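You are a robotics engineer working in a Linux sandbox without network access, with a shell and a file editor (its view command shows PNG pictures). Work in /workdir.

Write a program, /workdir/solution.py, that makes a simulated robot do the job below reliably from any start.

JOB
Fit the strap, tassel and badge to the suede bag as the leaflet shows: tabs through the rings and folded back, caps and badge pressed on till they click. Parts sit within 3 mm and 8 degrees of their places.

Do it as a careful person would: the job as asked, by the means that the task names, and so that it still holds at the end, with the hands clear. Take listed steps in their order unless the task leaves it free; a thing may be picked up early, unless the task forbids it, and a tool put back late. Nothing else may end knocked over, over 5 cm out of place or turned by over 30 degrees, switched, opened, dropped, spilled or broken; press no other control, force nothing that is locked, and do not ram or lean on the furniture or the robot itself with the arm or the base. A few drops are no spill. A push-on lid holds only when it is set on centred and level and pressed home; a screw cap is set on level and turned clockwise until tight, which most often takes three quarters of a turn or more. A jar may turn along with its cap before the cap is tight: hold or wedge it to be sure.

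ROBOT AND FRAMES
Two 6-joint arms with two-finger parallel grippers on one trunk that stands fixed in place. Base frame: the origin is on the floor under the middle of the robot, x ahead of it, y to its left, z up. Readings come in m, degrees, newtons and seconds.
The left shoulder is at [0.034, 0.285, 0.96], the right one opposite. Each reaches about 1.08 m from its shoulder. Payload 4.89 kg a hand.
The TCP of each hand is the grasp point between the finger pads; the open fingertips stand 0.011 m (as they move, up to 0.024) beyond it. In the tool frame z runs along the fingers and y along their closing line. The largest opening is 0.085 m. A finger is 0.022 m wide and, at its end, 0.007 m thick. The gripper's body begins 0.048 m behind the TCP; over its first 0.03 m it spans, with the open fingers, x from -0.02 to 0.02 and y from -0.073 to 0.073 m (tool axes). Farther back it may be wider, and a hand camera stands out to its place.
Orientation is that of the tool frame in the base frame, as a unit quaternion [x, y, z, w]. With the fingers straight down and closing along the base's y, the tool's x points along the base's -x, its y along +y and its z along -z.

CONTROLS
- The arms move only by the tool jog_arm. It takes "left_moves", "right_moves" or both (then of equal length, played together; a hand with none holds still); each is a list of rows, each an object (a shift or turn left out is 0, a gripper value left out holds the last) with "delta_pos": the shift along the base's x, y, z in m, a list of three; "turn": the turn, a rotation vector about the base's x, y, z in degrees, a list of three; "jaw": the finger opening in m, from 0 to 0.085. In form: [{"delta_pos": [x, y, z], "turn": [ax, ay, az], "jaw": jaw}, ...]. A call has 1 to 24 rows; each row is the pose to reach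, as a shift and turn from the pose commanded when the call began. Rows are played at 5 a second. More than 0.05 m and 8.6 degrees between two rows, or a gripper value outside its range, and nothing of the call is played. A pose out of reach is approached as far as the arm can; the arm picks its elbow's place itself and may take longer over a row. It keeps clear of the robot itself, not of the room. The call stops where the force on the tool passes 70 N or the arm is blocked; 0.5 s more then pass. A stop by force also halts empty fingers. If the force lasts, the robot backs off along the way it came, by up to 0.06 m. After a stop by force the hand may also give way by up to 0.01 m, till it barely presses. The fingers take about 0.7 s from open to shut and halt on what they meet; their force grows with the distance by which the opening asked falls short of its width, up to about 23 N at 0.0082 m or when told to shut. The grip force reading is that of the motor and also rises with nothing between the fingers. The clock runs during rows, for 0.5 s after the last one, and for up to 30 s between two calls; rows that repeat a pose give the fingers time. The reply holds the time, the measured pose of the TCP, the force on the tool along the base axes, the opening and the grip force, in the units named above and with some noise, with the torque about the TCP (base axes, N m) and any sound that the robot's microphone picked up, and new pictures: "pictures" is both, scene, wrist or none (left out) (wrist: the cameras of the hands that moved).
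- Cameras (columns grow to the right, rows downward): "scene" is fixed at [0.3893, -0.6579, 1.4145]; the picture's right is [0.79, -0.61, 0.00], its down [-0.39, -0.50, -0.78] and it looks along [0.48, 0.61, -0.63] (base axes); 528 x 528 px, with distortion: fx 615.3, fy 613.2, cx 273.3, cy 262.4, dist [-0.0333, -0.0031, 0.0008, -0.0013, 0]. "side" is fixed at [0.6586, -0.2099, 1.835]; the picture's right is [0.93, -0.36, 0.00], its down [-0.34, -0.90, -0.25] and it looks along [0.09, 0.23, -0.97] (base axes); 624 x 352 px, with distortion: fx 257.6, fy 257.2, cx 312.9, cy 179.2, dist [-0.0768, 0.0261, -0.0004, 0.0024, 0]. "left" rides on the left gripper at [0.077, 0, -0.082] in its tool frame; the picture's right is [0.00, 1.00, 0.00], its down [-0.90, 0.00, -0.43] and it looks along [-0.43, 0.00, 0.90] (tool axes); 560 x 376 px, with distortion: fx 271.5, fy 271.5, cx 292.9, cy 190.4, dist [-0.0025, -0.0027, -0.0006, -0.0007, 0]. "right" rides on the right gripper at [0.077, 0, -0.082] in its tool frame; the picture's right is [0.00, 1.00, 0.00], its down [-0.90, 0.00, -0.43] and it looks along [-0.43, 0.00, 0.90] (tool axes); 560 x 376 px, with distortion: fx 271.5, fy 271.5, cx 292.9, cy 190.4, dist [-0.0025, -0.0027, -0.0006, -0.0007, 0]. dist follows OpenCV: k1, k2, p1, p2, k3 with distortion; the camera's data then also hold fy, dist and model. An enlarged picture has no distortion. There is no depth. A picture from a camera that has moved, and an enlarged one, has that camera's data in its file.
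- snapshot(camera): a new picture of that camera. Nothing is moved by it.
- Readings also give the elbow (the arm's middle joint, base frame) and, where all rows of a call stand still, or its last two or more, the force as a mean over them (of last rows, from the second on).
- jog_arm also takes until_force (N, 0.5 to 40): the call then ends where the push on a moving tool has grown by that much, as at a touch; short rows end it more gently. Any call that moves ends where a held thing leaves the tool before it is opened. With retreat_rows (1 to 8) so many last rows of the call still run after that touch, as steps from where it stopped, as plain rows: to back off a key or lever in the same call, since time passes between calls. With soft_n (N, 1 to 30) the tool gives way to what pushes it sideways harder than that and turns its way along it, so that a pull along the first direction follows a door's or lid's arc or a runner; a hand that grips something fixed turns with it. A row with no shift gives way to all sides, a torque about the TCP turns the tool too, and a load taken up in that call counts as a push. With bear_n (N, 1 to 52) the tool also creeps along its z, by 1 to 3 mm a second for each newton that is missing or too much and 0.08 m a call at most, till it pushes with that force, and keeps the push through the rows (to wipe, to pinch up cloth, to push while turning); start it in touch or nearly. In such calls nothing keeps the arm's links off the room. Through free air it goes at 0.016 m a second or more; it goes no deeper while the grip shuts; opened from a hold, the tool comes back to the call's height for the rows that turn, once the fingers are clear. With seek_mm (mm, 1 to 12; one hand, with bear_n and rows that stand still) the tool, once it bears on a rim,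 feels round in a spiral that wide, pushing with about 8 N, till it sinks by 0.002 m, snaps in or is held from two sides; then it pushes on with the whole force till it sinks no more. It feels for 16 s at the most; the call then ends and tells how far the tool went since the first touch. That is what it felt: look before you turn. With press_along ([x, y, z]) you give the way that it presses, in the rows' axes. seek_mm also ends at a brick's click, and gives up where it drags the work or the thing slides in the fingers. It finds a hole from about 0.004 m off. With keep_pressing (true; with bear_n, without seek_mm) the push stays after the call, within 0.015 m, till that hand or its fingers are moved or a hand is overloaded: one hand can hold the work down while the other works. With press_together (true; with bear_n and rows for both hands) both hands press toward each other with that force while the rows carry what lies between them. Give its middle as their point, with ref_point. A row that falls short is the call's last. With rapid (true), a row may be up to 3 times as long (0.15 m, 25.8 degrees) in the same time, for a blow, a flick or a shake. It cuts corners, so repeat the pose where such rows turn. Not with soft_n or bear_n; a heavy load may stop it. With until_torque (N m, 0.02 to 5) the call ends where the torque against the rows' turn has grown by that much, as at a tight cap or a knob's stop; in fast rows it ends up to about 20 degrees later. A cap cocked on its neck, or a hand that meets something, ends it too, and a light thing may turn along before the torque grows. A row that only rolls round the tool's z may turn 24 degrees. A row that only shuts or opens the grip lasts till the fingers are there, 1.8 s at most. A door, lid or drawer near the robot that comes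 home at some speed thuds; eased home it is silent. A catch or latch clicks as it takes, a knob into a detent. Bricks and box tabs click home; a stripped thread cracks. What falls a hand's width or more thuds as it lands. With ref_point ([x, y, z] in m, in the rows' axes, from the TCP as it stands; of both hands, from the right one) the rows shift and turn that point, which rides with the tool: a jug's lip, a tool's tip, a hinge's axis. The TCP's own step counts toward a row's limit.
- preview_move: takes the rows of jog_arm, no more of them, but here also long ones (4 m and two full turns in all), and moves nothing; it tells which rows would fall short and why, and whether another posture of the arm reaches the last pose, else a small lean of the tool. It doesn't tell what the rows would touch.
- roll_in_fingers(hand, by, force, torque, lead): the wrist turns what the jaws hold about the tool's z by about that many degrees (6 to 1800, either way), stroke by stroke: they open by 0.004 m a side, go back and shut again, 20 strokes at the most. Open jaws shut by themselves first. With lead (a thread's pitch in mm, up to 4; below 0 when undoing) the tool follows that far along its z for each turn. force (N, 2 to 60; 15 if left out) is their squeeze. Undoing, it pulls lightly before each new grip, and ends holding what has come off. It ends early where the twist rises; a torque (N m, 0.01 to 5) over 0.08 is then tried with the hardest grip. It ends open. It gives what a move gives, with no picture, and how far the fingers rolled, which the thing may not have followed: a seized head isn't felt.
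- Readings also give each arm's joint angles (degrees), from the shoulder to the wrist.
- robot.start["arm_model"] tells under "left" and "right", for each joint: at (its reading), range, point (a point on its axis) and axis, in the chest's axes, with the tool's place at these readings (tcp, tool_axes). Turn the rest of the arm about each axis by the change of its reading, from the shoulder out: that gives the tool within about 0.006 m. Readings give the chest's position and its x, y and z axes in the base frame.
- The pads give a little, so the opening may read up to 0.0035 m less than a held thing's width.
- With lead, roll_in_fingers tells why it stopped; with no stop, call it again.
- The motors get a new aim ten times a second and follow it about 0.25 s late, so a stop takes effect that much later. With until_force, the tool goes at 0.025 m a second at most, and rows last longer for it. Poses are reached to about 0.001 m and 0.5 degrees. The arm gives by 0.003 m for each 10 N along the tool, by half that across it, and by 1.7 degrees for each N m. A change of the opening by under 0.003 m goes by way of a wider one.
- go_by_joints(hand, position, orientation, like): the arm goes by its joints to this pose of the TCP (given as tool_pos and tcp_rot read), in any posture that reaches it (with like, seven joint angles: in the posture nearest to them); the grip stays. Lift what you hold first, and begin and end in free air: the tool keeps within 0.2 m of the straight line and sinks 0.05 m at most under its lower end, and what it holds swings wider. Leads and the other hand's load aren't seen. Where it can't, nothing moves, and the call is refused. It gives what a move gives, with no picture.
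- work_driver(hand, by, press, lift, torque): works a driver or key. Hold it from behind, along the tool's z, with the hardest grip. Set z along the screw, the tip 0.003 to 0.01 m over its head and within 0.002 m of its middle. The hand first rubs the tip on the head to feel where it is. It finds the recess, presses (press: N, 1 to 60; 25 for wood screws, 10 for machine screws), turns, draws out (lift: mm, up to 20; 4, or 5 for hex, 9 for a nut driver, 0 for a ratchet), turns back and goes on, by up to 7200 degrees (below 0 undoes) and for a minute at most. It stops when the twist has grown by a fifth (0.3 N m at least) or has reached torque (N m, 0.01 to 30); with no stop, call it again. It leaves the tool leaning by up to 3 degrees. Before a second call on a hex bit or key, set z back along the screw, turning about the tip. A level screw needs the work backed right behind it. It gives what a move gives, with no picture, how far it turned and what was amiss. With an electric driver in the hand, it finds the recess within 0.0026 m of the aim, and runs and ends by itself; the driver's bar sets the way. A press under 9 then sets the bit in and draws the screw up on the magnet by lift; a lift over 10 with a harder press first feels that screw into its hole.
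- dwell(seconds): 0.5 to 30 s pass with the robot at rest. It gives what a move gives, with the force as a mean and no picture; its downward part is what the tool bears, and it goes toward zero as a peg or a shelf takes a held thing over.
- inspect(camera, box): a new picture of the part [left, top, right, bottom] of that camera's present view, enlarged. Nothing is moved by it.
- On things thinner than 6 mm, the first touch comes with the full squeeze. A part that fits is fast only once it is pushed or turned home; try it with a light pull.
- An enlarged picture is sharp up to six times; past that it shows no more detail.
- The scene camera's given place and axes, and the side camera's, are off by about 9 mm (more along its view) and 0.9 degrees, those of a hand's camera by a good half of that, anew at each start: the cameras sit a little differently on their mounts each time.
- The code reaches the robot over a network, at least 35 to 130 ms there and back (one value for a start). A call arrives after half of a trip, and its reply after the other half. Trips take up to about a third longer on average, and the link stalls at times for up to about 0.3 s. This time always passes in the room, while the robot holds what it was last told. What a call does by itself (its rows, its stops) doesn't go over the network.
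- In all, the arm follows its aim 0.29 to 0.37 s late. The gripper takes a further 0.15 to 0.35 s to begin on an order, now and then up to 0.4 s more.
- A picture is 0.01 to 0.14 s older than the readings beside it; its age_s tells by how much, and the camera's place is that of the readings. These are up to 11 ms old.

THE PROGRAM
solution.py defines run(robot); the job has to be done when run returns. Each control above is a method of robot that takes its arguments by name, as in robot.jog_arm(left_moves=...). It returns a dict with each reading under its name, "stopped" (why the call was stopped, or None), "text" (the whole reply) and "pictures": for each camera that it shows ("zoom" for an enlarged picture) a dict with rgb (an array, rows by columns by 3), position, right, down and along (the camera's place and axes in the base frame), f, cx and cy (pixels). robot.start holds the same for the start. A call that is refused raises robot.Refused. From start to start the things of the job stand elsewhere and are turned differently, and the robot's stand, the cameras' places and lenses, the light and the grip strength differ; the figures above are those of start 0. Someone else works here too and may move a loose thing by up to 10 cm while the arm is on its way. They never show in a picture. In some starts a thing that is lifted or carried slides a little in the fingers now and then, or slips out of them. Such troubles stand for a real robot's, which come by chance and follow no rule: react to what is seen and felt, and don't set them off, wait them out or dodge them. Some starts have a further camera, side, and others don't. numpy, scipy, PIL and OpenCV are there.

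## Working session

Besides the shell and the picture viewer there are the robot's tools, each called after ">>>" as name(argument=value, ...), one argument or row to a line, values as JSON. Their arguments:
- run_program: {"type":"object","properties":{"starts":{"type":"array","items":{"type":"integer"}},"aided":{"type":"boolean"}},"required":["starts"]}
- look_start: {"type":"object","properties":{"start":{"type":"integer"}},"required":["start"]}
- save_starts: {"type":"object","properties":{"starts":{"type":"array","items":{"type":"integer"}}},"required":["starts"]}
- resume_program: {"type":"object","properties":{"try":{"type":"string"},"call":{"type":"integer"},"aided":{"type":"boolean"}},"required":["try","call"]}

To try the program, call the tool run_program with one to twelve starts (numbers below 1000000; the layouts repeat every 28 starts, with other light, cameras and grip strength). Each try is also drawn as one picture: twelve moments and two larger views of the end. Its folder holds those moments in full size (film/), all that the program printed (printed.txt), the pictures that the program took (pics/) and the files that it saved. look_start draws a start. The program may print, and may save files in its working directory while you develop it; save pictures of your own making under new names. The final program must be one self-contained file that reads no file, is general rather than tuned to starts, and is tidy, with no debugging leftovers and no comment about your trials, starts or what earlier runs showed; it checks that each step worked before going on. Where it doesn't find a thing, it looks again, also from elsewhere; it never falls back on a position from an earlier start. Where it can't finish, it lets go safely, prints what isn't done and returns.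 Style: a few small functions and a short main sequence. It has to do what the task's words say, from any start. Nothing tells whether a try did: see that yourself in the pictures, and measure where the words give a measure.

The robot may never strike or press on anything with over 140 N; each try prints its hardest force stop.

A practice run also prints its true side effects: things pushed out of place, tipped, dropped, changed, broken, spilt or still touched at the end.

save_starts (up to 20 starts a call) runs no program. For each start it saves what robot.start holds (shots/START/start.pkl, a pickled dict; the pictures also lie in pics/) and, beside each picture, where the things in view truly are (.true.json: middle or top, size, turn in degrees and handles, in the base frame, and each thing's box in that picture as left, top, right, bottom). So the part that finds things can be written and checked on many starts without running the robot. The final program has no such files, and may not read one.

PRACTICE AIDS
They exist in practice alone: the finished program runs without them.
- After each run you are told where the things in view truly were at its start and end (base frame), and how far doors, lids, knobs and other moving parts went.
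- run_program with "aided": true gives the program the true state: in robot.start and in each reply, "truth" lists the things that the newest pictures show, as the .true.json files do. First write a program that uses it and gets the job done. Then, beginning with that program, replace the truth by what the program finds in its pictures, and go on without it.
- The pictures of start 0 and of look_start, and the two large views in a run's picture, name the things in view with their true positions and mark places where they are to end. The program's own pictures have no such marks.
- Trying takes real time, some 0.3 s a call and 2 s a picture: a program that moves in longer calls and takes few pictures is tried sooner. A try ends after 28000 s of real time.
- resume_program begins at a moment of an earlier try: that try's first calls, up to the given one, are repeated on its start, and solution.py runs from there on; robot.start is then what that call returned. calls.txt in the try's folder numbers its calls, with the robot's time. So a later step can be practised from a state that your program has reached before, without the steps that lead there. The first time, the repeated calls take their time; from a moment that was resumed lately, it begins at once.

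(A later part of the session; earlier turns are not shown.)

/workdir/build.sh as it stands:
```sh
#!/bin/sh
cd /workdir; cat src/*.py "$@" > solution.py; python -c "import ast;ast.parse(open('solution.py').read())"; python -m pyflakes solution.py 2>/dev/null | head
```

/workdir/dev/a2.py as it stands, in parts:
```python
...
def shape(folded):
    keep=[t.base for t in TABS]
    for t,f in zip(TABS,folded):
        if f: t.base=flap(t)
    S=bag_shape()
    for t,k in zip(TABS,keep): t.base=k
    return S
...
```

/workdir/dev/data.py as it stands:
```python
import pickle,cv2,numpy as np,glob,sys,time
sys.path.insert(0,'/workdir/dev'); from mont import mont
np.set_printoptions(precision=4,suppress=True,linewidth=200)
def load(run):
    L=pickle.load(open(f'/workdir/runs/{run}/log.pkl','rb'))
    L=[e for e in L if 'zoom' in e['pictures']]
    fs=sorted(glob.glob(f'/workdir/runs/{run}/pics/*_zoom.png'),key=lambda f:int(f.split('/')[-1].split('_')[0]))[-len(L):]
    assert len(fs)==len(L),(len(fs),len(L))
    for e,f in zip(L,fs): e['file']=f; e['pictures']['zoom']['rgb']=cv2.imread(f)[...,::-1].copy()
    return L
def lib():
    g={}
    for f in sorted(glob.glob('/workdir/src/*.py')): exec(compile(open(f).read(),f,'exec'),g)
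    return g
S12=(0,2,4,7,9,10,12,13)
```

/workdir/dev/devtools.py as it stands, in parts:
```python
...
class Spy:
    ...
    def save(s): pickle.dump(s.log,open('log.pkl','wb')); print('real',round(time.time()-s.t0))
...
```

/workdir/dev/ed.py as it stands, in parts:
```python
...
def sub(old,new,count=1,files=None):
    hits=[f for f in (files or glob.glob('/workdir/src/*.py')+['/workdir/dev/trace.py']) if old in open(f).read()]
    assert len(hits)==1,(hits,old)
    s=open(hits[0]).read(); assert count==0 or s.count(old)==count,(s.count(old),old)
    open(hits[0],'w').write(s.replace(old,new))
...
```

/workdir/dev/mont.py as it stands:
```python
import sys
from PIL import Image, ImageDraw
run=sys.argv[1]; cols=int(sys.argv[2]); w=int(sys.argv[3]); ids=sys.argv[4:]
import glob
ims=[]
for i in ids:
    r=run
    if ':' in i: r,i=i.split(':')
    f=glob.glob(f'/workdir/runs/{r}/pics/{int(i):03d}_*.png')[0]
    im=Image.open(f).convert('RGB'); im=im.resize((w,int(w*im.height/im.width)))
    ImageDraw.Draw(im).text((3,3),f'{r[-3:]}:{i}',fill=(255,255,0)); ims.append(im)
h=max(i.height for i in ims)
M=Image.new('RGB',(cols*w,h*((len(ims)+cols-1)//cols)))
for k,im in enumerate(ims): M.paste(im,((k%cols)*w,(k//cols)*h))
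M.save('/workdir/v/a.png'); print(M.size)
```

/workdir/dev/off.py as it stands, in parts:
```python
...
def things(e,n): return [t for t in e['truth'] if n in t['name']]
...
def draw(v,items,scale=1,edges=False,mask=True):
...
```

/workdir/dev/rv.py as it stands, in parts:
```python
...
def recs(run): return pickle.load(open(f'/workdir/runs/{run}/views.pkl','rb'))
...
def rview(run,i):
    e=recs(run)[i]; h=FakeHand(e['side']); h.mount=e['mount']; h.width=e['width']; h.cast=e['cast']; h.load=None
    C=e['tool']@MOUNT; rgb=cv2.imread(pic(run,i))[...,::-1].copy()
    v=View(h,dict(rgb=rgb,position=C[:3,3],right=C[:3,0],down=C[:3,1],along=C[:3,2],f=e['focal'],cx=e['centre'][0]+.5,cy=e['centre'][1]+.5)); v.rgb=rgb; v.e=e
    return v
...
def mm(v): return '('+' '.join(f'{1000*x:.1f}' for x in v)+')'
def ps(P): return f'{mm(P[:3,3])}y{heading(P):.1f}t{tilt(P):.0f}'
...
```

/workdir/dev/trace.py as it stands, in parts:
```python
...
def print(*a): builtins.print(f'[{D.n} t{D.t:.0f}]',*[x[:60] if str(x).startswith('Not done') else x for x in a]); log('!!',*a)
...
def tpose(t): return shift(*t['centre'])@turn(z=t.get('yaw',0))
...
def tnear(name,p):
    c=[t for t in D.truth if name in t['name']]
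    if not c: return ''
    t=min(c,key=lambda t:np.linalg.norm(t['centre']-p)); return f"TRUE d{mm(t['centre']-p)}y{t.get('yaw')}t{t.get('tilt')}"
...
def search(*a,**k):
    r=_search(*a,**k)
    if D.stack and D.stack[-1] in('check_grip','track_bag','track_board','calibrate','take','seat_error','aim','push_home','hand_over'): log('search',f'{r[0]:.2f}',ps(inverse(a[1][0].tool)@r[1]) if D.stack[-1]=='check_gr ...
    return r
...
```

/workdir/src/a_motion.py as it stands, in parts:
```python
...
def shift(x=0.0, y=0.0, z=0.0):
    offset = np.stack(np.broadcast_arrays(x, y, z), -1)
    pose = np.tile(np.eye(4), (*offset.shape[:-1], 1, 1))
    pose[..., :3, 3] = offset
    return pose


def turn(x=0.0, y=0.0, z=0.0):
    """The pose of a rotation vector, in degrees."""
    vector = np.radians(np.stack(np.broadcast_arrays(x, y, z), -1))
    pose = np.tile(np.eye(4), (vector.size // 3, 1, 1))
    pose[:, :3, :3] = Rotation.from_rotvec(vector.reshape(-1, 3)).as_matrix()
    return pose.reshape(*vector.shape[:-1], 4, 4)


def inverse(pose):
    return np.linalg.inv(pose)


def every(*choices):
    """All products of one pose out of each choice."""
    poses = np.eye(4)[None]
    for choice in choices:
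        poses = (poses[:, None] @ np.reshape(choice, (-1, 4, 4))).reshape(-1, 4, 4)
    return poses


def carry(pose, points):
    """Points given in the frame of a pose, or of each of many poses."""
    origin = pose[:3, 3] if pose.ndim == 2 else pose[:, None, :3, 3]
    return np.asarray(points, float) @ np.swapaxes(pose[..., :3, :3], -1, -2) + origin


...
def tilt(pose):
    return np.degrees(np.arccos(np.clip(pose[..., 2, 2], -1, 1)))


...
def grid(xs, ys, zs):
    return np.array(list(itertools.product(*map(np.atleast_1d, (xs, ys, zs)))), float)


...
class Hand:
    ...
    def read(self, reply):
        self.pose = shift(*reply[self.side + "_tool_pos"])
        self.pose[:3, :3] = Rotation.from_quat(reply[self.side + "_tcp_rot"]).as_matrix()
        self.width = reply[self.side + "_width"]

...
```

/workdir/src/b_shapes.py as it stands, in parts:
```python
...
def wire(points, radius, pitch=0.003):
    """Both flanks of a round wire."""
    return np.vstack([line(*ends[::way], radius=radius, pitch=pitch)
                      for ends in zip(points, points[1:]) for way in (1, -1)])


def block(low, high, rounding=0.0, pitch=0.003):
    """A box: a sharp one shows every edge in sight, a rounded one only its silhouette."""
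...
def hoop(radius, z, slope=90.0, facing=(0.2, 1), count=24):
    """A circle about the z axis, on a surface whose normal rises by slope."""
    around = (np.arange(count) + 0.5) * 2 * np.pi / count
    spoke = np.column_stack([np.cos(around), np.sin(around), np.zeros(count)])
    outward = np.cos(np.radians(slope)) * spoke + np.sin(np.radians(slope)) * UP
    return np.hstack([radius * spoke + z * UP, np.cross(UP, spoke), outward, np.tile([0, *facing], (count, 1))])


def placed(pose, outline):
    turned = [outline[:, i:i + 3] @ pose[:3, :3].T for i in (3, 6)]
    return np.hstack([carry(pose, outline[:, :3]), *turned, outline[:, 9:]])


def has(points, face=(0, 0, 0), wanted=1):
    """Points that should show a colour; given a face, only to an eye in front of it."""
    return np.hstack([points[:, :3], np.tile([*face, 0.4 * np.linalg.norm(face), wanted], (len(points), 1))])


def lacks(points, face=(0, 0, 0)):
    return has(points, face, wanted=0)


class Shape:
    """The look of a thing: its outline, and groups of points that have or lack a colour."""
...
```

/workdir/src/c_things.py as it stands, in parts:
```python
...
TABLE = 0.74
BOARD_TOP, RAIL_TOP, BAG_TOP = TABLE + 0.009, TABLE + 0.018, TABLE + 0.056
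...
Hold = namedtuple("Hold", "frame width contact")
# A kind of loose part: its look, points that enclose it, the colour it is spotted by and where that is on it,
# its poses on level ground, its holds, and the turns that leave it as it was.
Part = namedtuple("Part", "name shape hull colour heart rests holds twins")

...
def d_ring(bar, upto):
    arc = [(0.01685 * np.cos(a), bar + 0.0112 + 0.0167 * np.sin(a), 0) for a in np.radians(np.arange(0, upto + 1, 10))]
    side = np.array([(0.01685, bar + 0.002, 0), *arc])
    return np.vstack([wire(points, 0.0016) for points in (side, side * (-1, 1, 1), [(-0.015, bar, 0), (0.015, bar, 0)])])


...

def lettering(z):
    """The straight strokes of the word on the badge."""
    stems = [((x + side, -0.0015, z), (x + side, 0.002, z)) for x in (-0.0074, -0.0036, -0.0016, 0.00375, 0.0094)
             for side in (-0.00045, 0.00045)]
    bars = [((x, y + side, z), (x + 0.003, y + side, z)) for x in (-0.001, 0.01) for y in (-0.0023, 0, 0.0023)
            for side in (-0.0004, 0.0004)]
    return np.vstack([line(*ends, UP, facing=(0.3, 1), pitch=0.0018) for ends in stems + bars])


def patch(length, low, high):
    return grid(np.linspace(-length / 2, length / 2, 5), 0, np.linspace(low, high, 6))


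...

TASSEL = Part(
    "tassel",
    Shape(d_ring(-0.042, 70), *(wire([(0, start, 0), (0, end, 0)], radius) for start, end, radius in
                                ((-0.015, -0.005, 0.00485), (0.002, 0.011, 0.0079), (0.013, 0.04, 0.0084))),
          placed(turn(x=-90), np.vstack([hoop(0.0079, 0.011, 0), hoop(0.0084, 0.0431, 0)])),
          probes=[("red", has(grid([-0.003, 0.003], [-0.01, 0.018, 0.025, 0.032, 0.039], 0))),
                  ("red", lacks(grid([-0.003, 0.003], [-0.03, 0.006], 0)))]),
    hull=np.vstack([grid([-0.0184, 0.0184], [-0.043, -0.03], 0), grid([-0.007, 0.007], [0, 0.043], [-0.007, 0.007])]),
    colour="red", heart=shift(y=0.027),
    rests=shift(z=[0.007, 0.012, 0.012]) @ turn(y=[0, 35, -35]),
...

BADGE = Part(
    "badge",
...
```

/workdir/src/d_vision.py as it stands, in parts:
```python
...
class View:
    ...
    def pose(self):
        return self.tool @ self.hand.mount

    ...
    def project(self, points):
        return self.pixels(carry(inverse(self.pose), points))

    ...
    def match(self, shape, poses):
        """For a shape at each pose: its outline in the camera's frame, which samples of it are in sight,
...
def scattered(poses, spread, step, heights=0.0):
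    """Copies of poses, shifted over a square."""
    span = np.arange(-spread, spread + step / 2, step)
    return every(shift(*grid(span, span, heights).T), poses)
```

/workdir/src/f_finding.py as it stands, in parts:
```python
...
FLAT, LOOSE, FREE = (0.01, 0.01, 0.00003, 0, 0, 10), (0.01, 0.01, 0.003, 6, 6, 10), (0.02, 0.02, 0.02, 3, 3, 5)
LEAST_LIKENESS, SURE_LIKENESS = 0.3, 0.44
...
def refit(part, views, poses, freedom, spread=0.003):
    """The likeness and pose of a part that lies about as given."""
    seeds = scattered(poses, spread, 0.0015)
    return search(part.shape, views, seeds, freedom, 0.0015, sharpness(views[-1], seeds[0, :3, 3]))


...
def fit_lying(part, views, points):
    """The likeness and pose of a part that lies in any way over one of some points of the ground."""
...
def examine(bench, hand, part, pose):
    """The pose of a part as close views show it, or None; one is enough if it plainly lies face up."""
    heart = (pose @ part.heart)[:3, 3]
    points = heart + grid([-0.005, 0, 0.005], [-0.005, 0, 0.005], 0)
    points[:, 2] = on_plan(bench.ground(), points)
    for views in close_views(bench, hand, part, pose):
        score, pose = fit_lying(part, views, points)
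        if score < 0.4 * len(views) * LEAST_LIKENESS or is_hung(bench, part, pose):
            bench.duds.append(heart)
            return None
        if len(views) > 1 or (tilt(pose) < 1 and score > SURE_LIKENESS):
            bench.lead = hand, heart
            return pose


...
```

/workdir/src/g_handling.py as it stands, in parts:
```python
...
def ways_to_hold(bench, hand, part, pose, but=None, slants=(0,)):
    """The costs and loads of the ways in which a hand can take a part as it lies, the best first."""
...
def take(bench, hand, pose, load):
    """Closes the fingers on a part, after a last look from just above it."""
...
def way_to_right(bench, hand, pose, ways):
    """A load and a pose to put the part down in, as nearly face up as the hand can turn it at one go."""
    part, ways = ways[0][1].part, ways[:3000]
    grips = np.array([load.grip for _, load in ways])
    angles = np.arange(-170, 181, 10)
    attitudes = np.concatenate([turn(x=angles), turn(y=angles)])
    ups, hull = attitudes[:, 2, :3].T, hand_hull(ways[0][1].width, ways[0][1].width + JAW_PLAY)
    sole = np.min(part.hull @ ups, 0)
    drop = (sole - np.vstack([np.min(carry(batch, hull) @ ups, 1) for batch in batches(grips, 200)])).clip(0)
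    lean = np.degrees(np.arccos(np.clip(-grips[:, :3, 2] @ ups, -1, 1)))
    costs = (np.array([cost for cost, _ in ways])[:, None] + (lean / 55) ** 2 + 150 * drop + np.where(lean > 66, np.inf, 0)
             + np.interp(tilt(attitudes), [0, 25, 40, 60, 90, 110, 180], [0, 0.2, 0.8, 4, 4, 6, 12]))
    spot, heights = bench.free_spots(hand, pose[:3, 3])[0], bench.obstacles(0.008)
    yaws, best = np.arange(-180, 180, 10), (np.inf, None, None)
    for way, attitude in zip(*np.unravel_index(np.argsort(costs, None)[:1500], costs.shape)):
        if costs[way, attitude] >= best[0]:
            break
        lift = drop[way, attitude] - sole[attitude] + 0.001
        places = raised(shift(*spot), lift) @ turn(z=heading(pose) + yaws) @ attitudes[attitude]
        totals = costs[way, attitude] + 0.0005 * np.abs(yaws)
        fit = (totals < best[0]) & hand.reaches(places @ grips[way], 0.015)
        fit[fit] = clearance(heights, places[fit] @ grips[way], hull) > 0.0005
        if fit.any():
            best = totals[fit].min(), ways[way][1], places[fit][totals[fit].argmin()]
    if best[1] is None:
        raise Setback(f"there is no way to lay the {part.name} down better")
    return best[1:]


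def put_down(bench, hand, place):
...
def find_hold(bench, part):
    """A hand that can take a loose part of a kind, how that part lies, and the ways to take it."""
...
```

```bash
cd /workdir/dev; cat rv.py; ls -d ../runs/*/views.pkl | wc -l; cat > tas1.py <<'E'
from rv import *
import os
out=[]
for f in sorted(glob.glob('/workdir/runs/*/views.pkl')):
    run=f.split('/')[-2]
    if int(run[:3])<12: continue
    try: R=recs(run)
    except Exception as e: continue
    for i,e in enumerate(R):
        t=[t for t in e['truth'] if 'tassel' in t['name']]
        if not t or not e['stack']: continue
        t=t[0]; cam=e['tool']@e['mount']; p=carry(inverse(cam),np.array(t['centre']))
        px=e['centre']+e['focal']*p[:2]/p[2]
        if p[2]>0 and abs(px[0]-280)<90 and abs(px[1]-188)<90 and e['stack'][-1] in('examine','take','locate','fit_lying') and e['focal']/p[2]>2000:
            d=carry(inverse(shift(*t['centre'])@turn(z=t['yaw'])),cam[:3,3])
            out.append((run,i,e['stack'][-1],t.get('tilt'),t['centre'][2],np.round(d,2)))
pickle.dump(out,open('tas.pkl','wb'))
print(len(out)); print(t)
import collections
print(collections.Counter((o[3],o[4]) for o in out))
for o in sorted(out,key=lambda o:-abs(o[5][0])/o[5][2])[:10]: print(o)
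E
python tas1.py
```

```text
# replay the views of a traced run
import sys; sys.path.insert(0,'/workdir/dev')
from off import *
from mont import mont
import functools, glob
np.set_printoptions(precision=4,suppress=True,linewidth=200)
@functools.lru_cache(None)
def recs(run): return pickle.load(open(f'/workdir/runs/{run}/views.pkl','rb'))
def pic(run,i): return sorted(glob.glob(f'/workdir/runs/{run}/pics/*_zoom.png'),key=lambda f:int(f.split('/')[-1].split('_')[0]))[-len(recs(run)):][i]
def rview(run,i):
    e=recs(run)[i]; h=FakeHand(e['side']); h.mount=e['mount']; h.width=e['width']; h.cast=e['cast']; h.load=None
    C=e['tool']@MOUNT; rgb=cv2.imread(pic(run,i))[...,::-1].copy()
    v=View(h,dict(rgb=rgb,position=C[:3,3],right=C[:3,0],down=C[:3,1],along=C[:3,2],f=e['focal'],cx=e['centre'][0]+.5,cy=e['centre'][1]+.5)); v.rgb=rgb; v.e=e
    return v
def find(run,*names): return [i for i,e in enumerate(recs(run)) if e['stack'][-len(names):]==list(names)]
def mm(v): return '('+' '.join(f'{1000*x:.1f}' for x in v)+')'
def ps(P): return f'{mm(P[:3,3])}y{heading(P):.1f}t{tilt(P):.0f}'
if __name__=='__main__':
    # rv.py cols scale run:i,j run:k
    ims=[]
    for a in sys.argv[3:]:
        run,ii=a.split(':')
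        ims+=[pic(run,int(i)) for i in ii.split(',')]
    mont(ims,'/workdir/v/a.png',int(sys.argv[1]),float(sys.argv[2]))
138Traceback (most recent call last):
  File "/workdir/dev/tas1.py", line 1, in <module>
    from rv import *
  File "/workdir/dev/rv.py", line 3, in <module>
    from off import *
  File "/workdir/dev/off.py", line 2, in <module>
    from data import *
  File "/workdir/dev/data.py", line 2, in <module>
    sys.path.insert(0,'/workdir/dev'); from mont import mont
                                       ^^^^^^^^^^^^^^^^^^^^^
  File "/workdir/dev/mont.py", line 3, in <module>
    run=sys.argv[1]; cols=int(sys.argv[2]); w=int(sys.argv[3]); ids=sys.argv[4:]
        ~~~~~~~~^^^
IndexError: list index out of range
```

```bash
cd /workdir/dev; mv mont.py pics.py; cat > mont.py <<'E'
import numpy as np
from PIL import Image, ImageDraw
def mont(ims,out,cols=3,scale=1.0):
    I=[]
    for k,f in enumerate(ims):
        im=Image.open(f).convert('RGB') if isinstance(f,str) else Image.fromarray(np.ascontiguousarray(f)) if isinstance(f,np.ndarray) else f
        im=im.resize((int(im.width*scale),int(im.height*scale)),Image.LANCZOS)
        ImageDraw.Draw(im).text((3,3),f.split('/')[-1] if isinstance(f,str) else str(k),fill=(255,255,0)); I.append(im)
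    w,h=max(i.width for i in I),max(i.height for i in I)
    M=Image.new('RGB',(cols*w,h*((len(I)+cols-1)//cols)))
    for k,im in enumerate(I): M.paste(im,((k%cols)*w,(k//cols)*h))
    M.save(out)
E
cat off.py; python tas1.py
```

```text
# offline helpers
from data import *
globals().update(lib())
SIDES={'left':1,'right':-1}
class FakeHand:
    def __init__(s,side): s.side=side; s.offset=np.eye(4); s.mount=MOUNT.copy(); s.width=0.085; s.cast=np.zeros(2)
def mkview(e,hands):
    side=e['args']['camera']; h=hands[side]; h.width=e[side+'_width']; v=View(h,e['pictures']['zoom']); v.rgb=e['pictures']['zoom']['rgb']; v.e=e; return v
def tpose(t): return shift(*t['centre'])@turn(z=t['yaw'])
def things(e,n): return [t for t in e['truth'] if n in t['name']]
def tbag(e): return at_height(tpose(things(e,'bag')[0])@shift(y=-0.005),0)
def draw(v,items,scale=1,edges=False,mask=True):
    im=cv2.resize(v.rgb,None,fx=scale,fy=scale,interpolation=cv2.INTER_CUBIC)
    if mask:
        m=cv2.resize(np.uint8(v.clear),None,fx=scale,fy=scale,interpolation=0); im[cv2.morphologyEx(m,cv2.MORPH_GRADIENT,np.ones((2,2)))>0]=(0,255,255)
    if edges:
        for p in v.places[:-1]: im[int((p[1]+.5)*scale),int((p[0]+.5)*scale)]=(255,255,0)
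    for shape,pose in items:
        rim,shown,pl,wt,miss=v.match(shape,pose[None])
        for p,m in zip(v.pixels(rim[0][shown[0]]),miss[0][shown[0]]):
            cv2.circle(im,(int(((p[0]+.5)*scale-.5)*16),int(((p[1]+.5)*scale-.5)*16)),14,(0,255,0) if m<0.0003 else (255,0,255),-1,cv2.LINE_AA,4)
    return im
def ortho(v,F,x,y,z,res):
    X,Y=np.meshgrid(np.arange(x[0],x[1],res),np.arange(y[1],y[0],-res)); p=v.project(carry(F,np.dstack([X,Y,X*0+z]))).astype(np.float32)
    return cv2.remap(v.rgb,p[...,0],p[...,1],cv2.INTER_CUBIC)
def hands(run,cal=True):
    H={k:FakeHand(k) for k in SIDES}; L=[e for e in pickle.load(open(f'/workdir/runs/{run}/log.pkl','rb')) if 'zoom' in e['pictures']]
    for k,h in H.items():
        d=[e[k+'_tool_pos']-(camera_pose(e['pictures']['zoom'])@inverse(MOUNT))[:3,3] for e in L if e['args']['camera']==k]
        if d: h.offset=shift(*np.median(d,0))
        if cal: h.mount=pickle.load(open('/workdir/dev/cal.pkl','rb'))[run][k]
    return H
285
{'name': 'red tassel', 'centre': [0.735, 0.072, 0.803], 'size': [0.04, 0.087, 0.016], 'yaw': 179.0, 'tilt': 0, 'foot_top_z': [0.795, 0.812]}
Counter({(0, 0.756): 99, (0, 0.747): 91, (0, 0.803): 31, (8, 0.753): 12, (35, 0.758): 12, (9, 0.752): 10, (20, 0.751): 9, (10, 0.753): 9, (26, 0.751): 6, (10, 0.811): 3, (8, 0.752): 2, (6, 0.806): 1})
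('030_start53', 112, 'examine', 0, 0.747, array([ 0.12, -0.04,  0.17]))
('030_start25', 108, 'examine', 0, 0.747, array([ 0.11, -0.04,  0.16]))
('030_start50', 104, 'examine', 0, 0.747, array([0.1 , 0.09, 0.15]))
('030_start81', 107, 'examine', 0, 0.747, array([ 0.11, -0.04,  0.17]))
('031_start50', 134, 'examine', 0, 0.747, array([0.1 , 0.09, 0.16]))
('030_start50', 105, 'examine', 0, 0.747, array([ 0.1 , -0.01,  0.18]))
('030_start53', 113, 'examine', 0, 0.747, array([0.1 , 0.06, 0.18]))
('031_start50', 135, 'examine', 0, 0.747, array([ 0.1 , -0.01,  0.18]))
('030_start25', 109, 'examine', 0, 0.747, array([0.09, 0.05, 0.17]))
('030_start81', 108, 'examine', 0, 0.747, array([0.09, 0.05, 0.18]))
```

```bash
cd /workdir/dev; cat > tas2.py <<'E'
from rv import *
out=pickle.load(open('tas.pkl','rb'))
sel=[('030_start53',112),('030_start25',108),('030_start50',105)]+[o[:2] for o in out if o[3]==35][:3]
ims=[]
for run,i in sel:
    v=rview(run,i); t=things(v.e,'tassel')[0]
    s,P=refit(TASSEL,[v],tpose(t)@turn(y=[0,t['tilt'],-t['tilt']]),FLAT)
    print(run,i,s,ps(P))
    c=v.project(P[:3,3]).astype(int)
    im=draw(v,[(TASSEL.shape,P)],2,mask=False)
    x0=int(np.clip(2*c[0]-300,0,1120-600)); y0=int(np.clip(2*c[1]-300,0,750-600))
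    ims.append(im[y0:y0+600,x0:x0+600])
mont(ims,'/workdir/v/a.png',3,0.85)
E
python tas2.py
```

```text
030_start53 112 0.44306659752230865 (967.6 -78.2 747.0)y-143.4t0
030_start25 108 0.45161192351637114 (966.7 -78.9 747.0)y-141.9t0
030_start50 105 0.4349612450927588 (1055.6 -231.9 747.0)y-210.9t0
023_start38 89 0.262349565995293 (632.0 -484.0 758.0)y73.8t35
023_start38 90 0.38140115870360775 (634.6 -484.5 758.0)y74.0t35
023_start38 91 0.37725430527606213 (635.4 -484.5 758.0)y74.8t35
```

View /workdir/v/a.png

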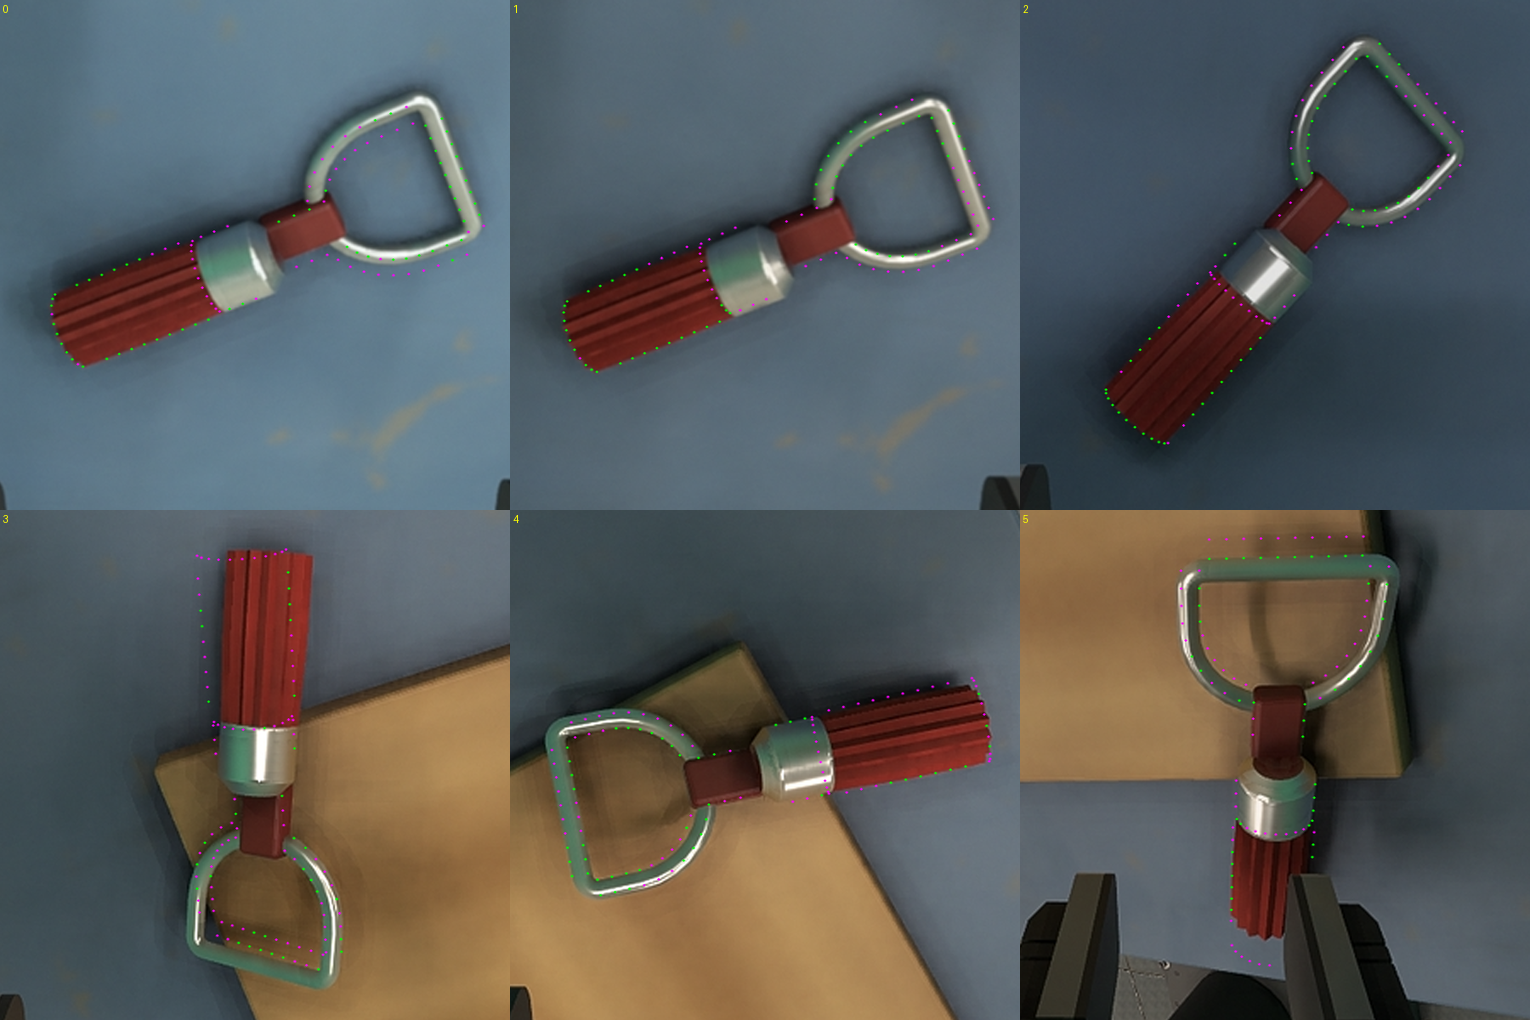

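```bash
cd /workdir/dev; nproc; cat > tas3.py <<'E'
from rv import *
import itertools, collections, random
out=[o for o in pickle.load(open('tas.pkl','rb')) if o[3]==0 and o[4]<0.76 and int(o[0][:3])>=26]
G=collections.defaultdict(list)
for o in out:
    t=things(recs(o[0])[o[1]],'tassel')[0]; G[o[0],tuple(t['centre'])].append(o[1])
G={k:v for k,v in G.items() if len(v)>=2}
keys=sorted(G,key=lambda k:-len(G[k]))[:22]
data=[]
for k in keys:
    vs=[rview(k[0],i) for i in G[k]]; data.append([vs,tpose(things(vs[0].e,'tassel')[0])])
print(len(data),sum(len(d[0]) for d in data))
P0=dict(rz=-2.5,lz=-2.5,lw=4.85,lh=4,l0=-17.5,lr=1.5,bz=0,cr=7.9,c0=1.5,c1=11,k0=-2,kr=5,fr0=8.2,fr1=8.4,f1=43.1)
def parts(p):
    q={k:v/1000 for k,v in p.items()}
    ring=placed(shift(z=q['rz']),d_ring(-0.042,70))
    loop=block((-q['lw'],q['l0'],q['lz']-q['lh']),(q['lw'],0.004,q['lz']+q['lh']),q['lr'],0.002); loop=loop[loop[:,1]<-0.005]
    B=shift(z=q['bz'])
    collar=placed(B,wire([(0,q['c0'],0),(0,q['c1'],0)],q['cr'],0.002))
    A=B@turn(x=-90)
    rim1=placed(A,hoop(q['cr'],q['c1'],0)); rim0=placed(A,hoop(q['cr'],q['c0'],-20)); cone=placed(A,hoop(q['kr'],q['k0'],-30))
    fr=placed(B,np.vstack([wire([(0,.013,0),(0,.026,0)],q['fr0']),wire([(0,.026,0),(0,.04,0)],q['fr1'])]))
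    end=placed(A,hoop(q['fr1'],q['f1'],0))
    return dict(ring=ring,loop=loop,collar=collar,rim1=rim1,rim0=rim0,cone=cone,fr=fr,end=end)
def mk(p): return Shape(*parts(p).values(),probes=TASSEL.shape.probes)
def edge(shape,tol):
    a=b=0
    for vs,P in data:
        for v in vs:
            _,sh,_,w,m=v.match(shape,P[None]); a+=np.sum(sh*w/(1+(m/tol)**2)); b+=sh.sum()
    return a/b
def fit(p):
    s=mk(p); r=[]
    for d in data:
        sc,d[1]=search(s,d[0],scattered(d[1],0.003,0.0015),(0.01,0.01,0.0003,0,0,10),0.0015,0.0003); r.append(sc)
    return np.mean(r)
p=dict(P0)
for rz in (0,-1,-2,-2.5,-3,-4):
    print(rz,[round(fit(dict(p,rz=rz,lz=rz,bz=bz)),3) for bz in (0,1,2)],flush=True)
    for d in data: d[1]=tpose(things(d[0][0].e,'tassel')[0])
pickle.dump(keys,open('tk.pkl','wb'))
E
time python tas3.py
```

```text
2
22 66
0 [np.float64(0.351), np.float64(0.364), np.float64(0.378)]
-1 [np.float64(0.366), np.float64(0.389), np.float64(0.408)]
-2 [np.float64(0.389), np.float64(0.411), np.float64(0.425)]
-2.5 [np.float64(0.401), np.float64(0.421), np.float64(0.432)]
-3 [np.float64(0.414), np.float64(0.43), np.float64(0.434)]
-4 [np.float64(0.431), np.float64(0.438), np.float64(0.423)]
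real	0m33.434s
user	0m30.626s
sys	0m0.997s
```

```bash
cd /workdir/dev; sed -i '/^for rz in/,$d' tas3.py; cat > tas4.py <<'E'
from tas3 import *
p.update(rz=-4.5,lz=-4,bz=0.5)
own=dict(rz=['ring'],lz=['loop'],lw=['loop'],lh=['loop'],l0=['loop'],lr=['loop'],bz=['collar','fr'],cr=['collar'],c0=['rim0'],c1=['rim1'],k0=['cone'],kr=['cone'],fr0=['fr'],fr1=['fr'],f1=['end'])
for it,st in enumerate((0.6,0.4,0.3,0.15,0.1)):
    print(it,fit(p),{k:round(float(v),2) for k,v in p.items()},flush=True)
    for k in p:
        c=p[k]+st*np.arange(-3,4)
        if k=='lr': c=c[c>0.1]
        sc=[edge(Shape(*(parts(dict(p,**{k:x}))[n] for n in own[k]),probes=[]),0.0003) for x in c]
        p[k]=c[np.argmax(sc)]
print(fit(p),{k:round(float(v),2) for k,v in p.items()})
print({n:round(float(edge(Shape(o,probes=[]),0.0003)),2) for n,o in parts(p).items()})
print(np.array([1000*(inverse(tpose(things(vs[0].e,'tassel')[0]))@P)[:3,3] for vs,P in data]).mean(0))
pickle.dump(p,open('tp.pkl','wb'))
ims=[]
cand=sorted([(v,P) for vs,P in data for v in vs],key=lambda a:-abs(carry(inverse(a[1]),a[0].pose[:3,3])[0]))
for v,P in cand[:3]+cand[-12::4]:
    c=v.project(P[:3,3]).astype(int); im=draw(v,[(mk(p),P)],2,mask=False)
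    x0=int(np.clip(2*c[0]-300,0,1120-600)); y0=int(np.clip(2*c[1]-300,0,750-600)); ims.append(im[y0:y0+600,x0:x0+600])
mont(ims,'/workdir/v/a.png',3,0.85)
E
time python tas4.py
```

```text
22 66
0 0.4361459391282056 {'rz': -4.5, 'lz': -4.0, 'lw': 4.85, 'lh': 4.0, 'l0': -17.5, 'lr': 1.5, 'bz': 0.5, 'cr': 7.9, 'c0': 1.5, 'c1': 11.0, 'k0': -2.0, 'kr': 5.0, 'fr0': 8.2, 'fr1': 8.4, 'f1': 43.1}
1 0.5044168248513842 {'rz': -4.5, 'lz': -4.6, 'lw': 4.85, 'lh': 3.4, 'l0': -17.5, 'lr': 1.5, 'bz': 0.5, 'cr': 7.9, 'c0': -0.3, 'c1': 10.4, 'k0': -3.8, 'kr': 5.0, 'fr0': 8.2, 'fr1': 8.4, 'f1': 43.1}
2 0.5153201826644103 {'rz': -4.5, 'lz': -4.2, 'lw': 4.85, 'lh': 3.4, 'l0': -17.5, 'lr': 1.5, 'bz': 0.5, 'cr': 7.9, 'c0': -0.7, 'c1': 10.4, 'k0': -3.8, 'kr': 5.0, 'fr0': 8.2, 'fr1': 8.4, 'f1': 43.1}
3 0.524951809057098 {'rz': -4.5, 'lz': -4.2, 'lw': 4.85, 'lh': 3.4, 'l0': -17.5, 'lr': 1.8, 'bz': 0.8, 'cr': 7.6, 'c0': -1.0, 'c1': 10.4, 'k0': -3.8, 'kr': 4.7, 'fr0': 8.2, 'fr1': 8.4, 'f1': 43.1}
4 0.5384519063026645 {'rz': -4.35, 'lz': -4.05, 'lw': 4.85, 'lh': 3.4, 'l0': -17.65, 'lr': 1.95, 'bz': 0.8, 'cr': 7.75, 'c0': -0.85, 'c1': 10.25, 'k0': -3.95, 'kr': 4.7, 'fr0': 8.2, 'fr1': 8.4, 'f1': 42.95}
0.5455477313009053 {'rz': -4.25, 'lz': -3.95, 'lw': 4.95, 'lh': 3.4, 'l0': -17.85, 'lr': 2.05, 'bz': 0.9, 'cr': 7.75, 'c0': -0.95, 'c1': 10.15, 'k0': -4.05, 'kr': 4.8, 'fr0': 8.2, 'fr1': 8.4, 'f1': 42.85}
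{'ring': 0.61, 'loop': 0.61, 'collar': 0.68, 'rim1': 0.79, 'rim0': 0.43, 'cone': 0.72, 'fr': 0.76, 'end': 0.52}
[-0.0987  0.4996  0.123 ]
real	0m22.504s
user	0m21.042s
sys	0m0.884s
```

View /workdir/v/a.png

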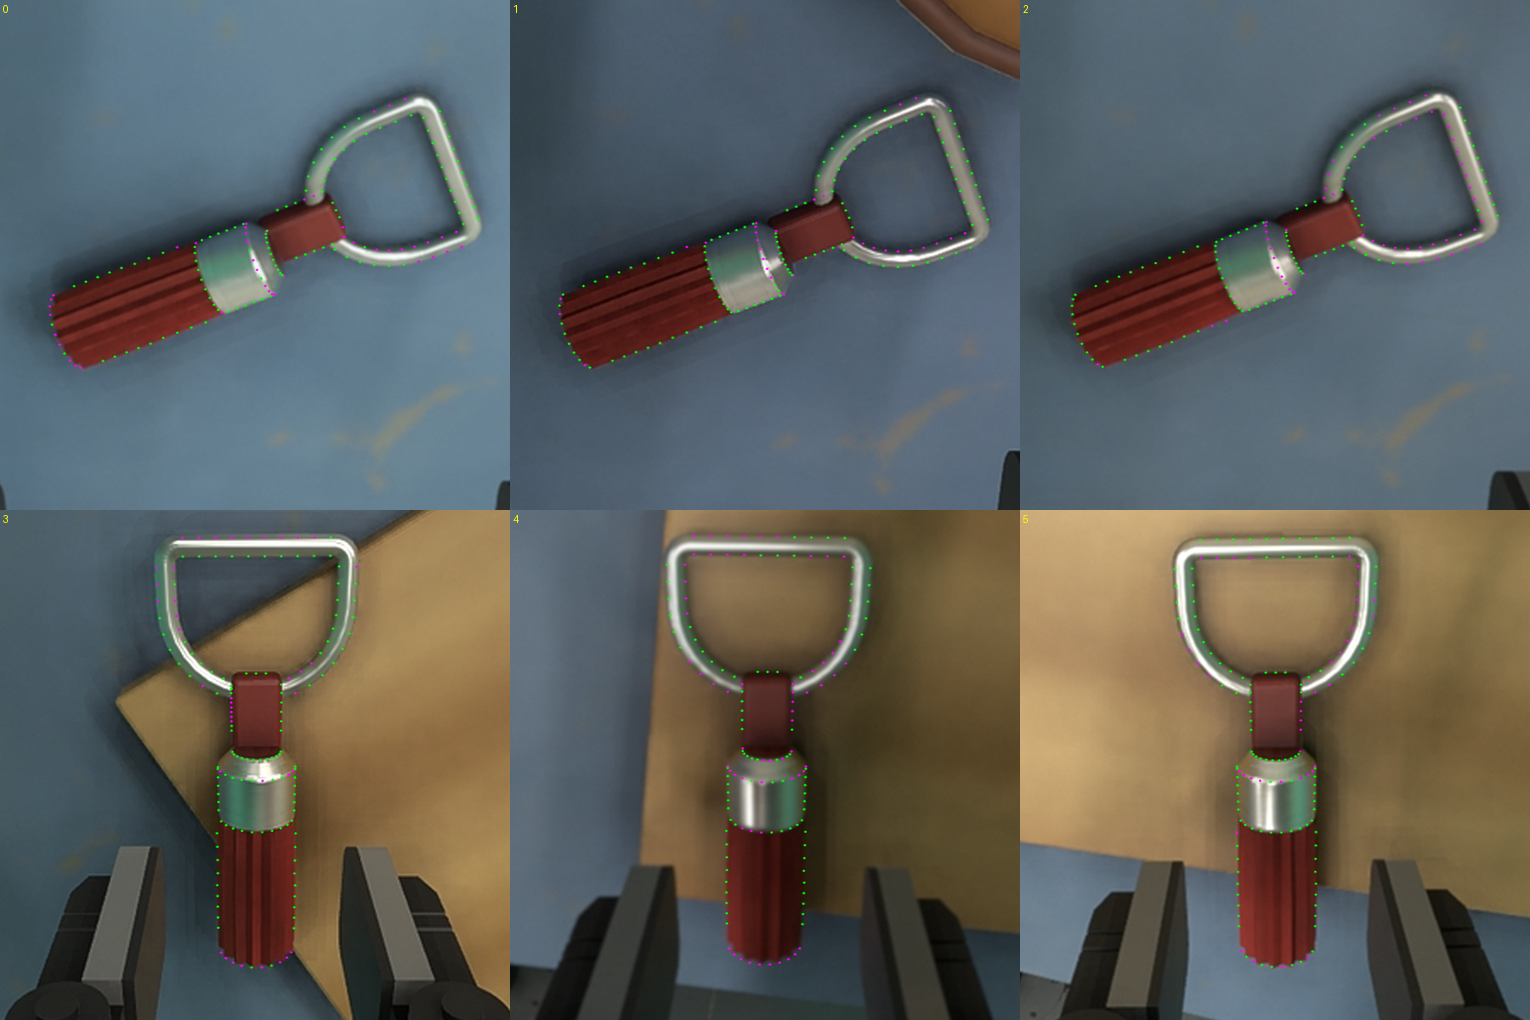

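```bash
cd /workdir/dev; cat ed.py | head -30; grep -n "def lib" -A8 data.py; python - <<'E'
from ed import *
sub('''def lettering(z):''','''def tassel_shape():
    """Its ring and loop lie below the axis of its collar and fringe."""
    loop = block((-0.00495, -0.0173, -0.0073), (0.00495, 0, -0.0006), 0.002, 0.002)
    rims = [hoop(0.0048, -0.0035, -30), hoop(0.00775, 0.0107, 0), hoop(0.0084, 0.0433, 0)]
    flanks = [wire([(0, 0, 0), (0, 0, 0.0107)], 0.00775, 0.002), wire([(0, 0, 0.013), (0, 0, 0.04)], 0.0083)]
    return Shape(placed(shift(z=-0.0043), d_ring(-0.0415, 70)), loop[loop[:, 1] < -0.005],
                 placed(shift(z=0.0009) @ turn(x=-90), np.vstack(rims + flanks)),
                 probes=[("red", has(grid([-0.003, 0.003], [0.018, 0.025, 0.032, 0.039], 0)),
                          has(grid([-0.003, 0.003], -0.01, -0.004))),
                         ("red", lacks(grid([-0.003, 0.003], [-0.03, 0.005], 0)))])


def lettering(z):''')
s=open('/workdir/src/c_things.py').read()
a=s.index('TASSEL = Part('); b=s.index('BADGE = Part(')
sub(s[a:b],'''TASSEL = Part(
    "tassel", tassel_shape(),
    hull=np.vstack([grid([-0.0184, 0.0184], [-0.043, -0.03], -0.0043), grid([-0.007, 0.007], [0, 0.043], [-0.007, 0.008])]),
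    colour="red", heart=shift(y=0.027),
    rests=shift(z=[0.007, 0.012, 0.012, 0.0087, 0.0087, 0.0087]) @ turn(y=[0, 35, -35, 180, 141, -141]),
    holds=[Hold(shift(y=0.014) @ turn(y=roll) @ turn(z=90), 0.0155, patch(0.016, -0.003, 0.003)) for roll in range(-40, 41, 20)],
    twins=shift())

''')
E
cat > tas5.py <<'E'
from rv import *
import collections
out=[o for o in pickle.load(open('tas.pkl','rb')) if o[3]!=0 and o[4]<0.79]
G=collections.defaultdict(list)
for o in out:
    t=things(recs(o[0])[o[1]],'tassel')[0]; G[o[0],tuple(t['centre'])].append(o[1])
seen=set()
for k,ii in sorted(G.items(),key=lambda a:-len(a[1])):
    if (int(k[0].split('start')[1])%28) in seen: continue
    seen.add(int(k[0].split('start')[1])%28)
    vs=[rview(k[0],i) for i in ii]; t=things(vs[0].e,'tassel')[0]
    seeds=every(tpose(t),turn(x=[-15,0,15]),turn(y=np.arange(-180,180,15)))
    s,P=refit(TASSEL,vs,seeds,LOOSE)
    print(k,len(ii),t['tilt'],t['yaw'],round(s,2),ps(P),Rotation.from_matrix(P[:3,:3]).as_euler('ZXY',degrees=True).round())
E
python tas5.py
```

```text
import glob
def sub(old,new,count=1,files=None):
    hits=[f for f in (files or glob.glob('/workdir/src/*.py')+['/workdir/dev/trace.py']) if old in open(f).read()]
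    assert len(hits)==1,(hits,old)
    s=open(hits[0]).read(); assert count==0 or s.count(old)==count,(s.count(old),old)
    open(hits[0],'w').write(s.replace(old,new))
def fn(name,new):
    """replace a top-level def/class (or delete with '')"""
    import re
    hits=[]
    for f in glob.glob('/workdir/src/*.py'):
        s=open(f).read(); m=re.search(r'^(def|class) '+name+r'\b.*\n(?:(?: .*)?\n)*',s+'\n',re.M)
        if m: hits.append((f,s,m))
    assert len(hits)==1,(name,len(hits))
    f,s,m=hits[0]; rest=s[m.end():]; new=new.strip('\n')
    out=s[:m.start()]+(new+'\n\n\n' if new else '')+rest
    open(f,'w').write(out.rstrip('\n')+'\n')
11:def lib():
12-    g={}
13-    for f in sorted(glob.glob('/workdir/src/*.py')): exec(compile(open(f).read(),f,'exec'),g)
14-    return g
15-S12=(0,2,4,7,9,10,12,13)
('018_start12', (0.865, -0.317, 0.753)) 3 8 -89.0 0.62 (864.7 -316.6 753.0)y-88.4t9 [-88.  -9.   1.]
('019_start1', (0.626, -0.216, 0.751)) 3 20 21.0 0.56 (625.8 -216.1 750.3)y19.7t23 [ 20.  -5. -22.]
('023_start38', (0.634, -0.484, 0.758)) 3 35 76.0 0.35 (633.8 -484.2 757.3)y72.1t22 [ 72. -15. -17.]
('024_start56', (0.925, -0.384, 0.752)) 3 9 -135.0 0.67 (924.8 -384.6 751.4)y-133.8t10 [-134.   -7.    7.]
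('025_start15', (0.903, -0.329, 0.753)) 3 10 -60.0 0.6 (903.2 -328.7 753.3)y-59.5t10 [-59.  -9.   4.]
('025_start17', (0.671, -0.222, 0.751)) 3 26 -1.0 0.55 (670.8 -221.4 751.4)y-3.0t27 [ -3.  -5. -27.]
('031_start54', (0.618, -0.309, 0.752)) 2 8 120.0 0.6 (618.7 -308.6 751.8)y-240.0t9 [120.  -7.   7.]
```

```bash
cd /workdir/dev; cat > tas6.py <<'E'
from rv import *
import collections,time
out=[o for o in pickle.load(open('tas.pkl','rb')) if o[4]<0.79 and o[2]=='examine']
G=collections.defaultdict(list)
for o in out:
    t=things(recs(o[0])[o[1]],'tassel')[0]; G[o[0],tuple(t['centre'])].append(o[1])
def ground(e,pts):
    q=carry(inverse(e['board']),pts); return np.where((abs(q[:,0])<0.1)&(abs(q[:,1])<0.12),BOARD_TOP,TABLE)
ok=[];t0=time.time();n=0
for k,ii in G.items():
    t=things(recs(k[0])[ii[0]],'tassel')[0]
    if t['tilt']==0 and int(k[0][:3])<30: continue
    vs=[rview(k[0],i) for i in ii[:2]]
    pts=(tpose(t)@TASSEL.heart)[:3,3]+grid([-0.005,0,0.005],[-0.005,0,0.005],0)+(0.002,0.001,0); pts[:,2]=ground(vs[0].e,pts)
    for m in range(1,len(vs)+1):
        s,P=fit_lying(TASSEL,vs[:m],pts); d=P[:3,3]-t['centre']; n+=1
        if t['tilt'] or tilt(P)>1 or np.abs(d).max()>0.002: print(k[0],m,'true',t['tilt'],round(s,2),mm(d),Rotation.from_matrix(P[:3,:3]).as_euler('ZXY',degrees=True).round()[1:])
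        else: ok.append(s)
print(len(ok),np.percentile(ok,[0,10,50,100]),(time.time()-t0)/n)
E
python tas6.py
```

```text
018_start12 1 true 8 0.62 (-0.2 0.4 -0.2) [-9.  2.]
018_start12 2 true 8 0.63 (-0.3 0.4 -0.0) [-9.  2.]
019_start0 1 true 9 0.65 (0.6 -0.3 -1.3) [-6.  9.]
019_start1 1 true 20 0.56 (0.3 0.5 -2.9) [  2. 162.]
019_start1 2 true 20 0.59 (-0.1 -0.1 -1.0) [ -5. -24.]
019_start12 1 true 8 0.68 (-0.1 0.3 -0.2) [-9. -0.]
019_start12 2 true 8 0.64 (0.1 0.3 -0.8) [-8. -1.]
023_start38 1 true 35 0.66 (-0.2 -0.1 -0.1) [-14. -33.]
023_start38 2 true 35 0.62 (-0.1 -0.2 -0.6) [-14. -33.]
024_start38 1 true 35 0.64 (-0.6 -0.3 0.1) [-14. -34.]
024_start38 2 true 35 0.62 (-0.4 -0.3 -0.6) [-14. -34.]
024_start56 1 true 9 0.69 (-0.0 -0.5 -1.4) [-6.  8.]
024_start56 2 true 9 0.67 (-0.2 -0.6 -0.8) [-6.  9.]
024_start57 1 true 20 0.6 (-0.2 0.8 -2.1) [  2. 158.]
024_start57 2 true 20 0.64 (-0.5 0.2 -0.9) [ -5. -22.]
024_start68 1 true 8 0.7 (-0.3 0.2 -0.5) [-8. -1.]
024_start68 2 true 8 0.62 (-0.3 0.2 -0.7) [-8.  1.]
025_start15 1 true 10 0.7 (0.2 0.3 0.5) [-9.  4.]
025_start15 2 true 10 0.63 (0.2 0.3 0.4) [-9.  4.]
025_start17 1 true 26 0.64 (-0.3 0.9 0.8) [ -6. -28.]
025_start17 2 true 26 0.58 (-0.2 0.7 0.5) [ -6. -25.]
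026_start28 1 true 9 0.65 (0.6 -0.4 -1.3) [-6.  9.]
026_start28 2 true 9 0.54 (0.2 -0.3 -0.3) [-6. 10.]
026_start66 1 true 35 0.63 (0.7 0.4 -0.1) [-14. -33.]
026_start66 2 true 35 0.62 (0.7 0.4 -0.3) [-14. -33.]
027_start43 1 true 10 0.71 (-0.6 -0.6 0.0) [-9.  4.]
027_start43 2 true 10 0.66 (-0.9 -0.6 0.8) [-9.  4.]
027_start45 1 true 26 0.52 (1.1 1.0 -2.3) [  0. 180.]
027_start45 2 true 26 0.58 (-0.3 -0.0 0.4) [ -6. -27.]
027_start85 1 true 20 0.52 (0.3 1.0 -2.8) [  0. 155.]
027_start85 2 true 20 0.62 (-0.2 0.3 -1.0) [ -5. -21.]
027_start96 1 true 8 0.7 (0.1 -0.5 -1.0) [-9. -1.]
027_start96 2 true 8 0.66 (0.0 -0.5 -1.1) [-8. -1.]
030_start112 1 true 9 0.66 (0.3 -0.3 -1.5) [-6.  9.]
031_start54 1 true 8 0.59 (-0.0 0.3 1.3) [-5.  6.]
032_start122 1 true 35 0.66 (0.5 0.5 -0.0) [-14. -33.]
032_start122 2 true 35 0.59 (0.6 0.6 -0.4) [-14. -35.]
032_start127 1 true 10 0.71 (-0.4 -0.4 0.5) [-9.  4.]
032_start127 2 true 10 0.63 (-0.5 -0.4 0.6) [-9.  4.]
032_start128 1 true 0 0.6 (-0.5 0.4 2.2) [-1. -1.]
48 [0.4758 0.5226 0.6004 0.6992] 0.7601121853698384
```

```bash
cd /workdir/dev; grep -n "way_to_right" ../src/*.py; python - <<'E'
from ed import *
sub('''# its poses on level ground, its holds, and the turns that leave it as it was.
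Part = namedtuple("Part", "name shape hull colour heart rests holds twins")''','''# its poses on level ground, its holds, the turns that leave it as it was, and the tilt from which it still falls face up.
Part = namedtuple("Part", "name shape hull colour heart rests holds twins safe_tilt", defaults=[shift(), 40])''')
sub('''for roll in range(-40, 41, 20)],
    twins=shift())''','''for roll in range(-40, 41, 20)],
    safe_tilt=70)''')
sub(''',
    twins=shift())''',')',2)
sub('''             + np.interp(tilt(attitudes), [0, 25, 40, 60, 90, 110, 180], [0, 0.2, 0.8, 4, 4, 6, 12]))''',
'''             + np.interp(tilt(attitudes), [0, *np.add(part.safe_tilt, (-15, 0, 20)), 91, 110, 180], [0, 0.2, 0.8, 4, 4, 6, 12]))''')
sub('''    """The pose of a part as close views show it, or None; one is enough if it plainly lies face up."""''',
'''    """The pose of a part as close views show it, or None. One is enough if it plainly lies face up,
    but the two sides of the tassel differ only in depth."""''')
sub('''(tilt(pose) < 1 and score > SURE_LIKENESS)''','''(tilt(pose) < 1 and score > SURE_LIKENESS and part is not TASSEL)''')
E
cat > x.py <<'E'

def flip_tassel(bench):
    hand, pose, ways = find_hold(bench, TASSEL)
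    if tilt(pose) > 90: return
    fake = pose @ shift(z=0.0009) @ turn(y=180) @ shift(z=-0.0009)
    ways = ways_to_hold(bench, hand, TASSEL, fake)
    load, place = way_to_right(bench, hand, fake, ways)
    take(bench, hand, pose, load._replace(grip=inverse(pose) @ fake @ load.grip))
    put_down(bench, hand, place @ inverse(fake) @ pose)
    print('flipped', tnear('tassel', place[:3,3]))
_steps = steps
def steps(bench):
    s = _steps(bench)
    return s[:4] + [('flip', flip_tassel)] + [x for x in s if 'tassel' in x[0] or 'middle' in x[0]]
E
cd ..; ./build.sh dev/trace.py dev/x.py
```

```text
../src/g_handling.py:138:def way_to_right(bench, hand, pose, ways):
../src/g_handling.py:222:        load, place = way_to_right(bench, hand, pose, ways)
```

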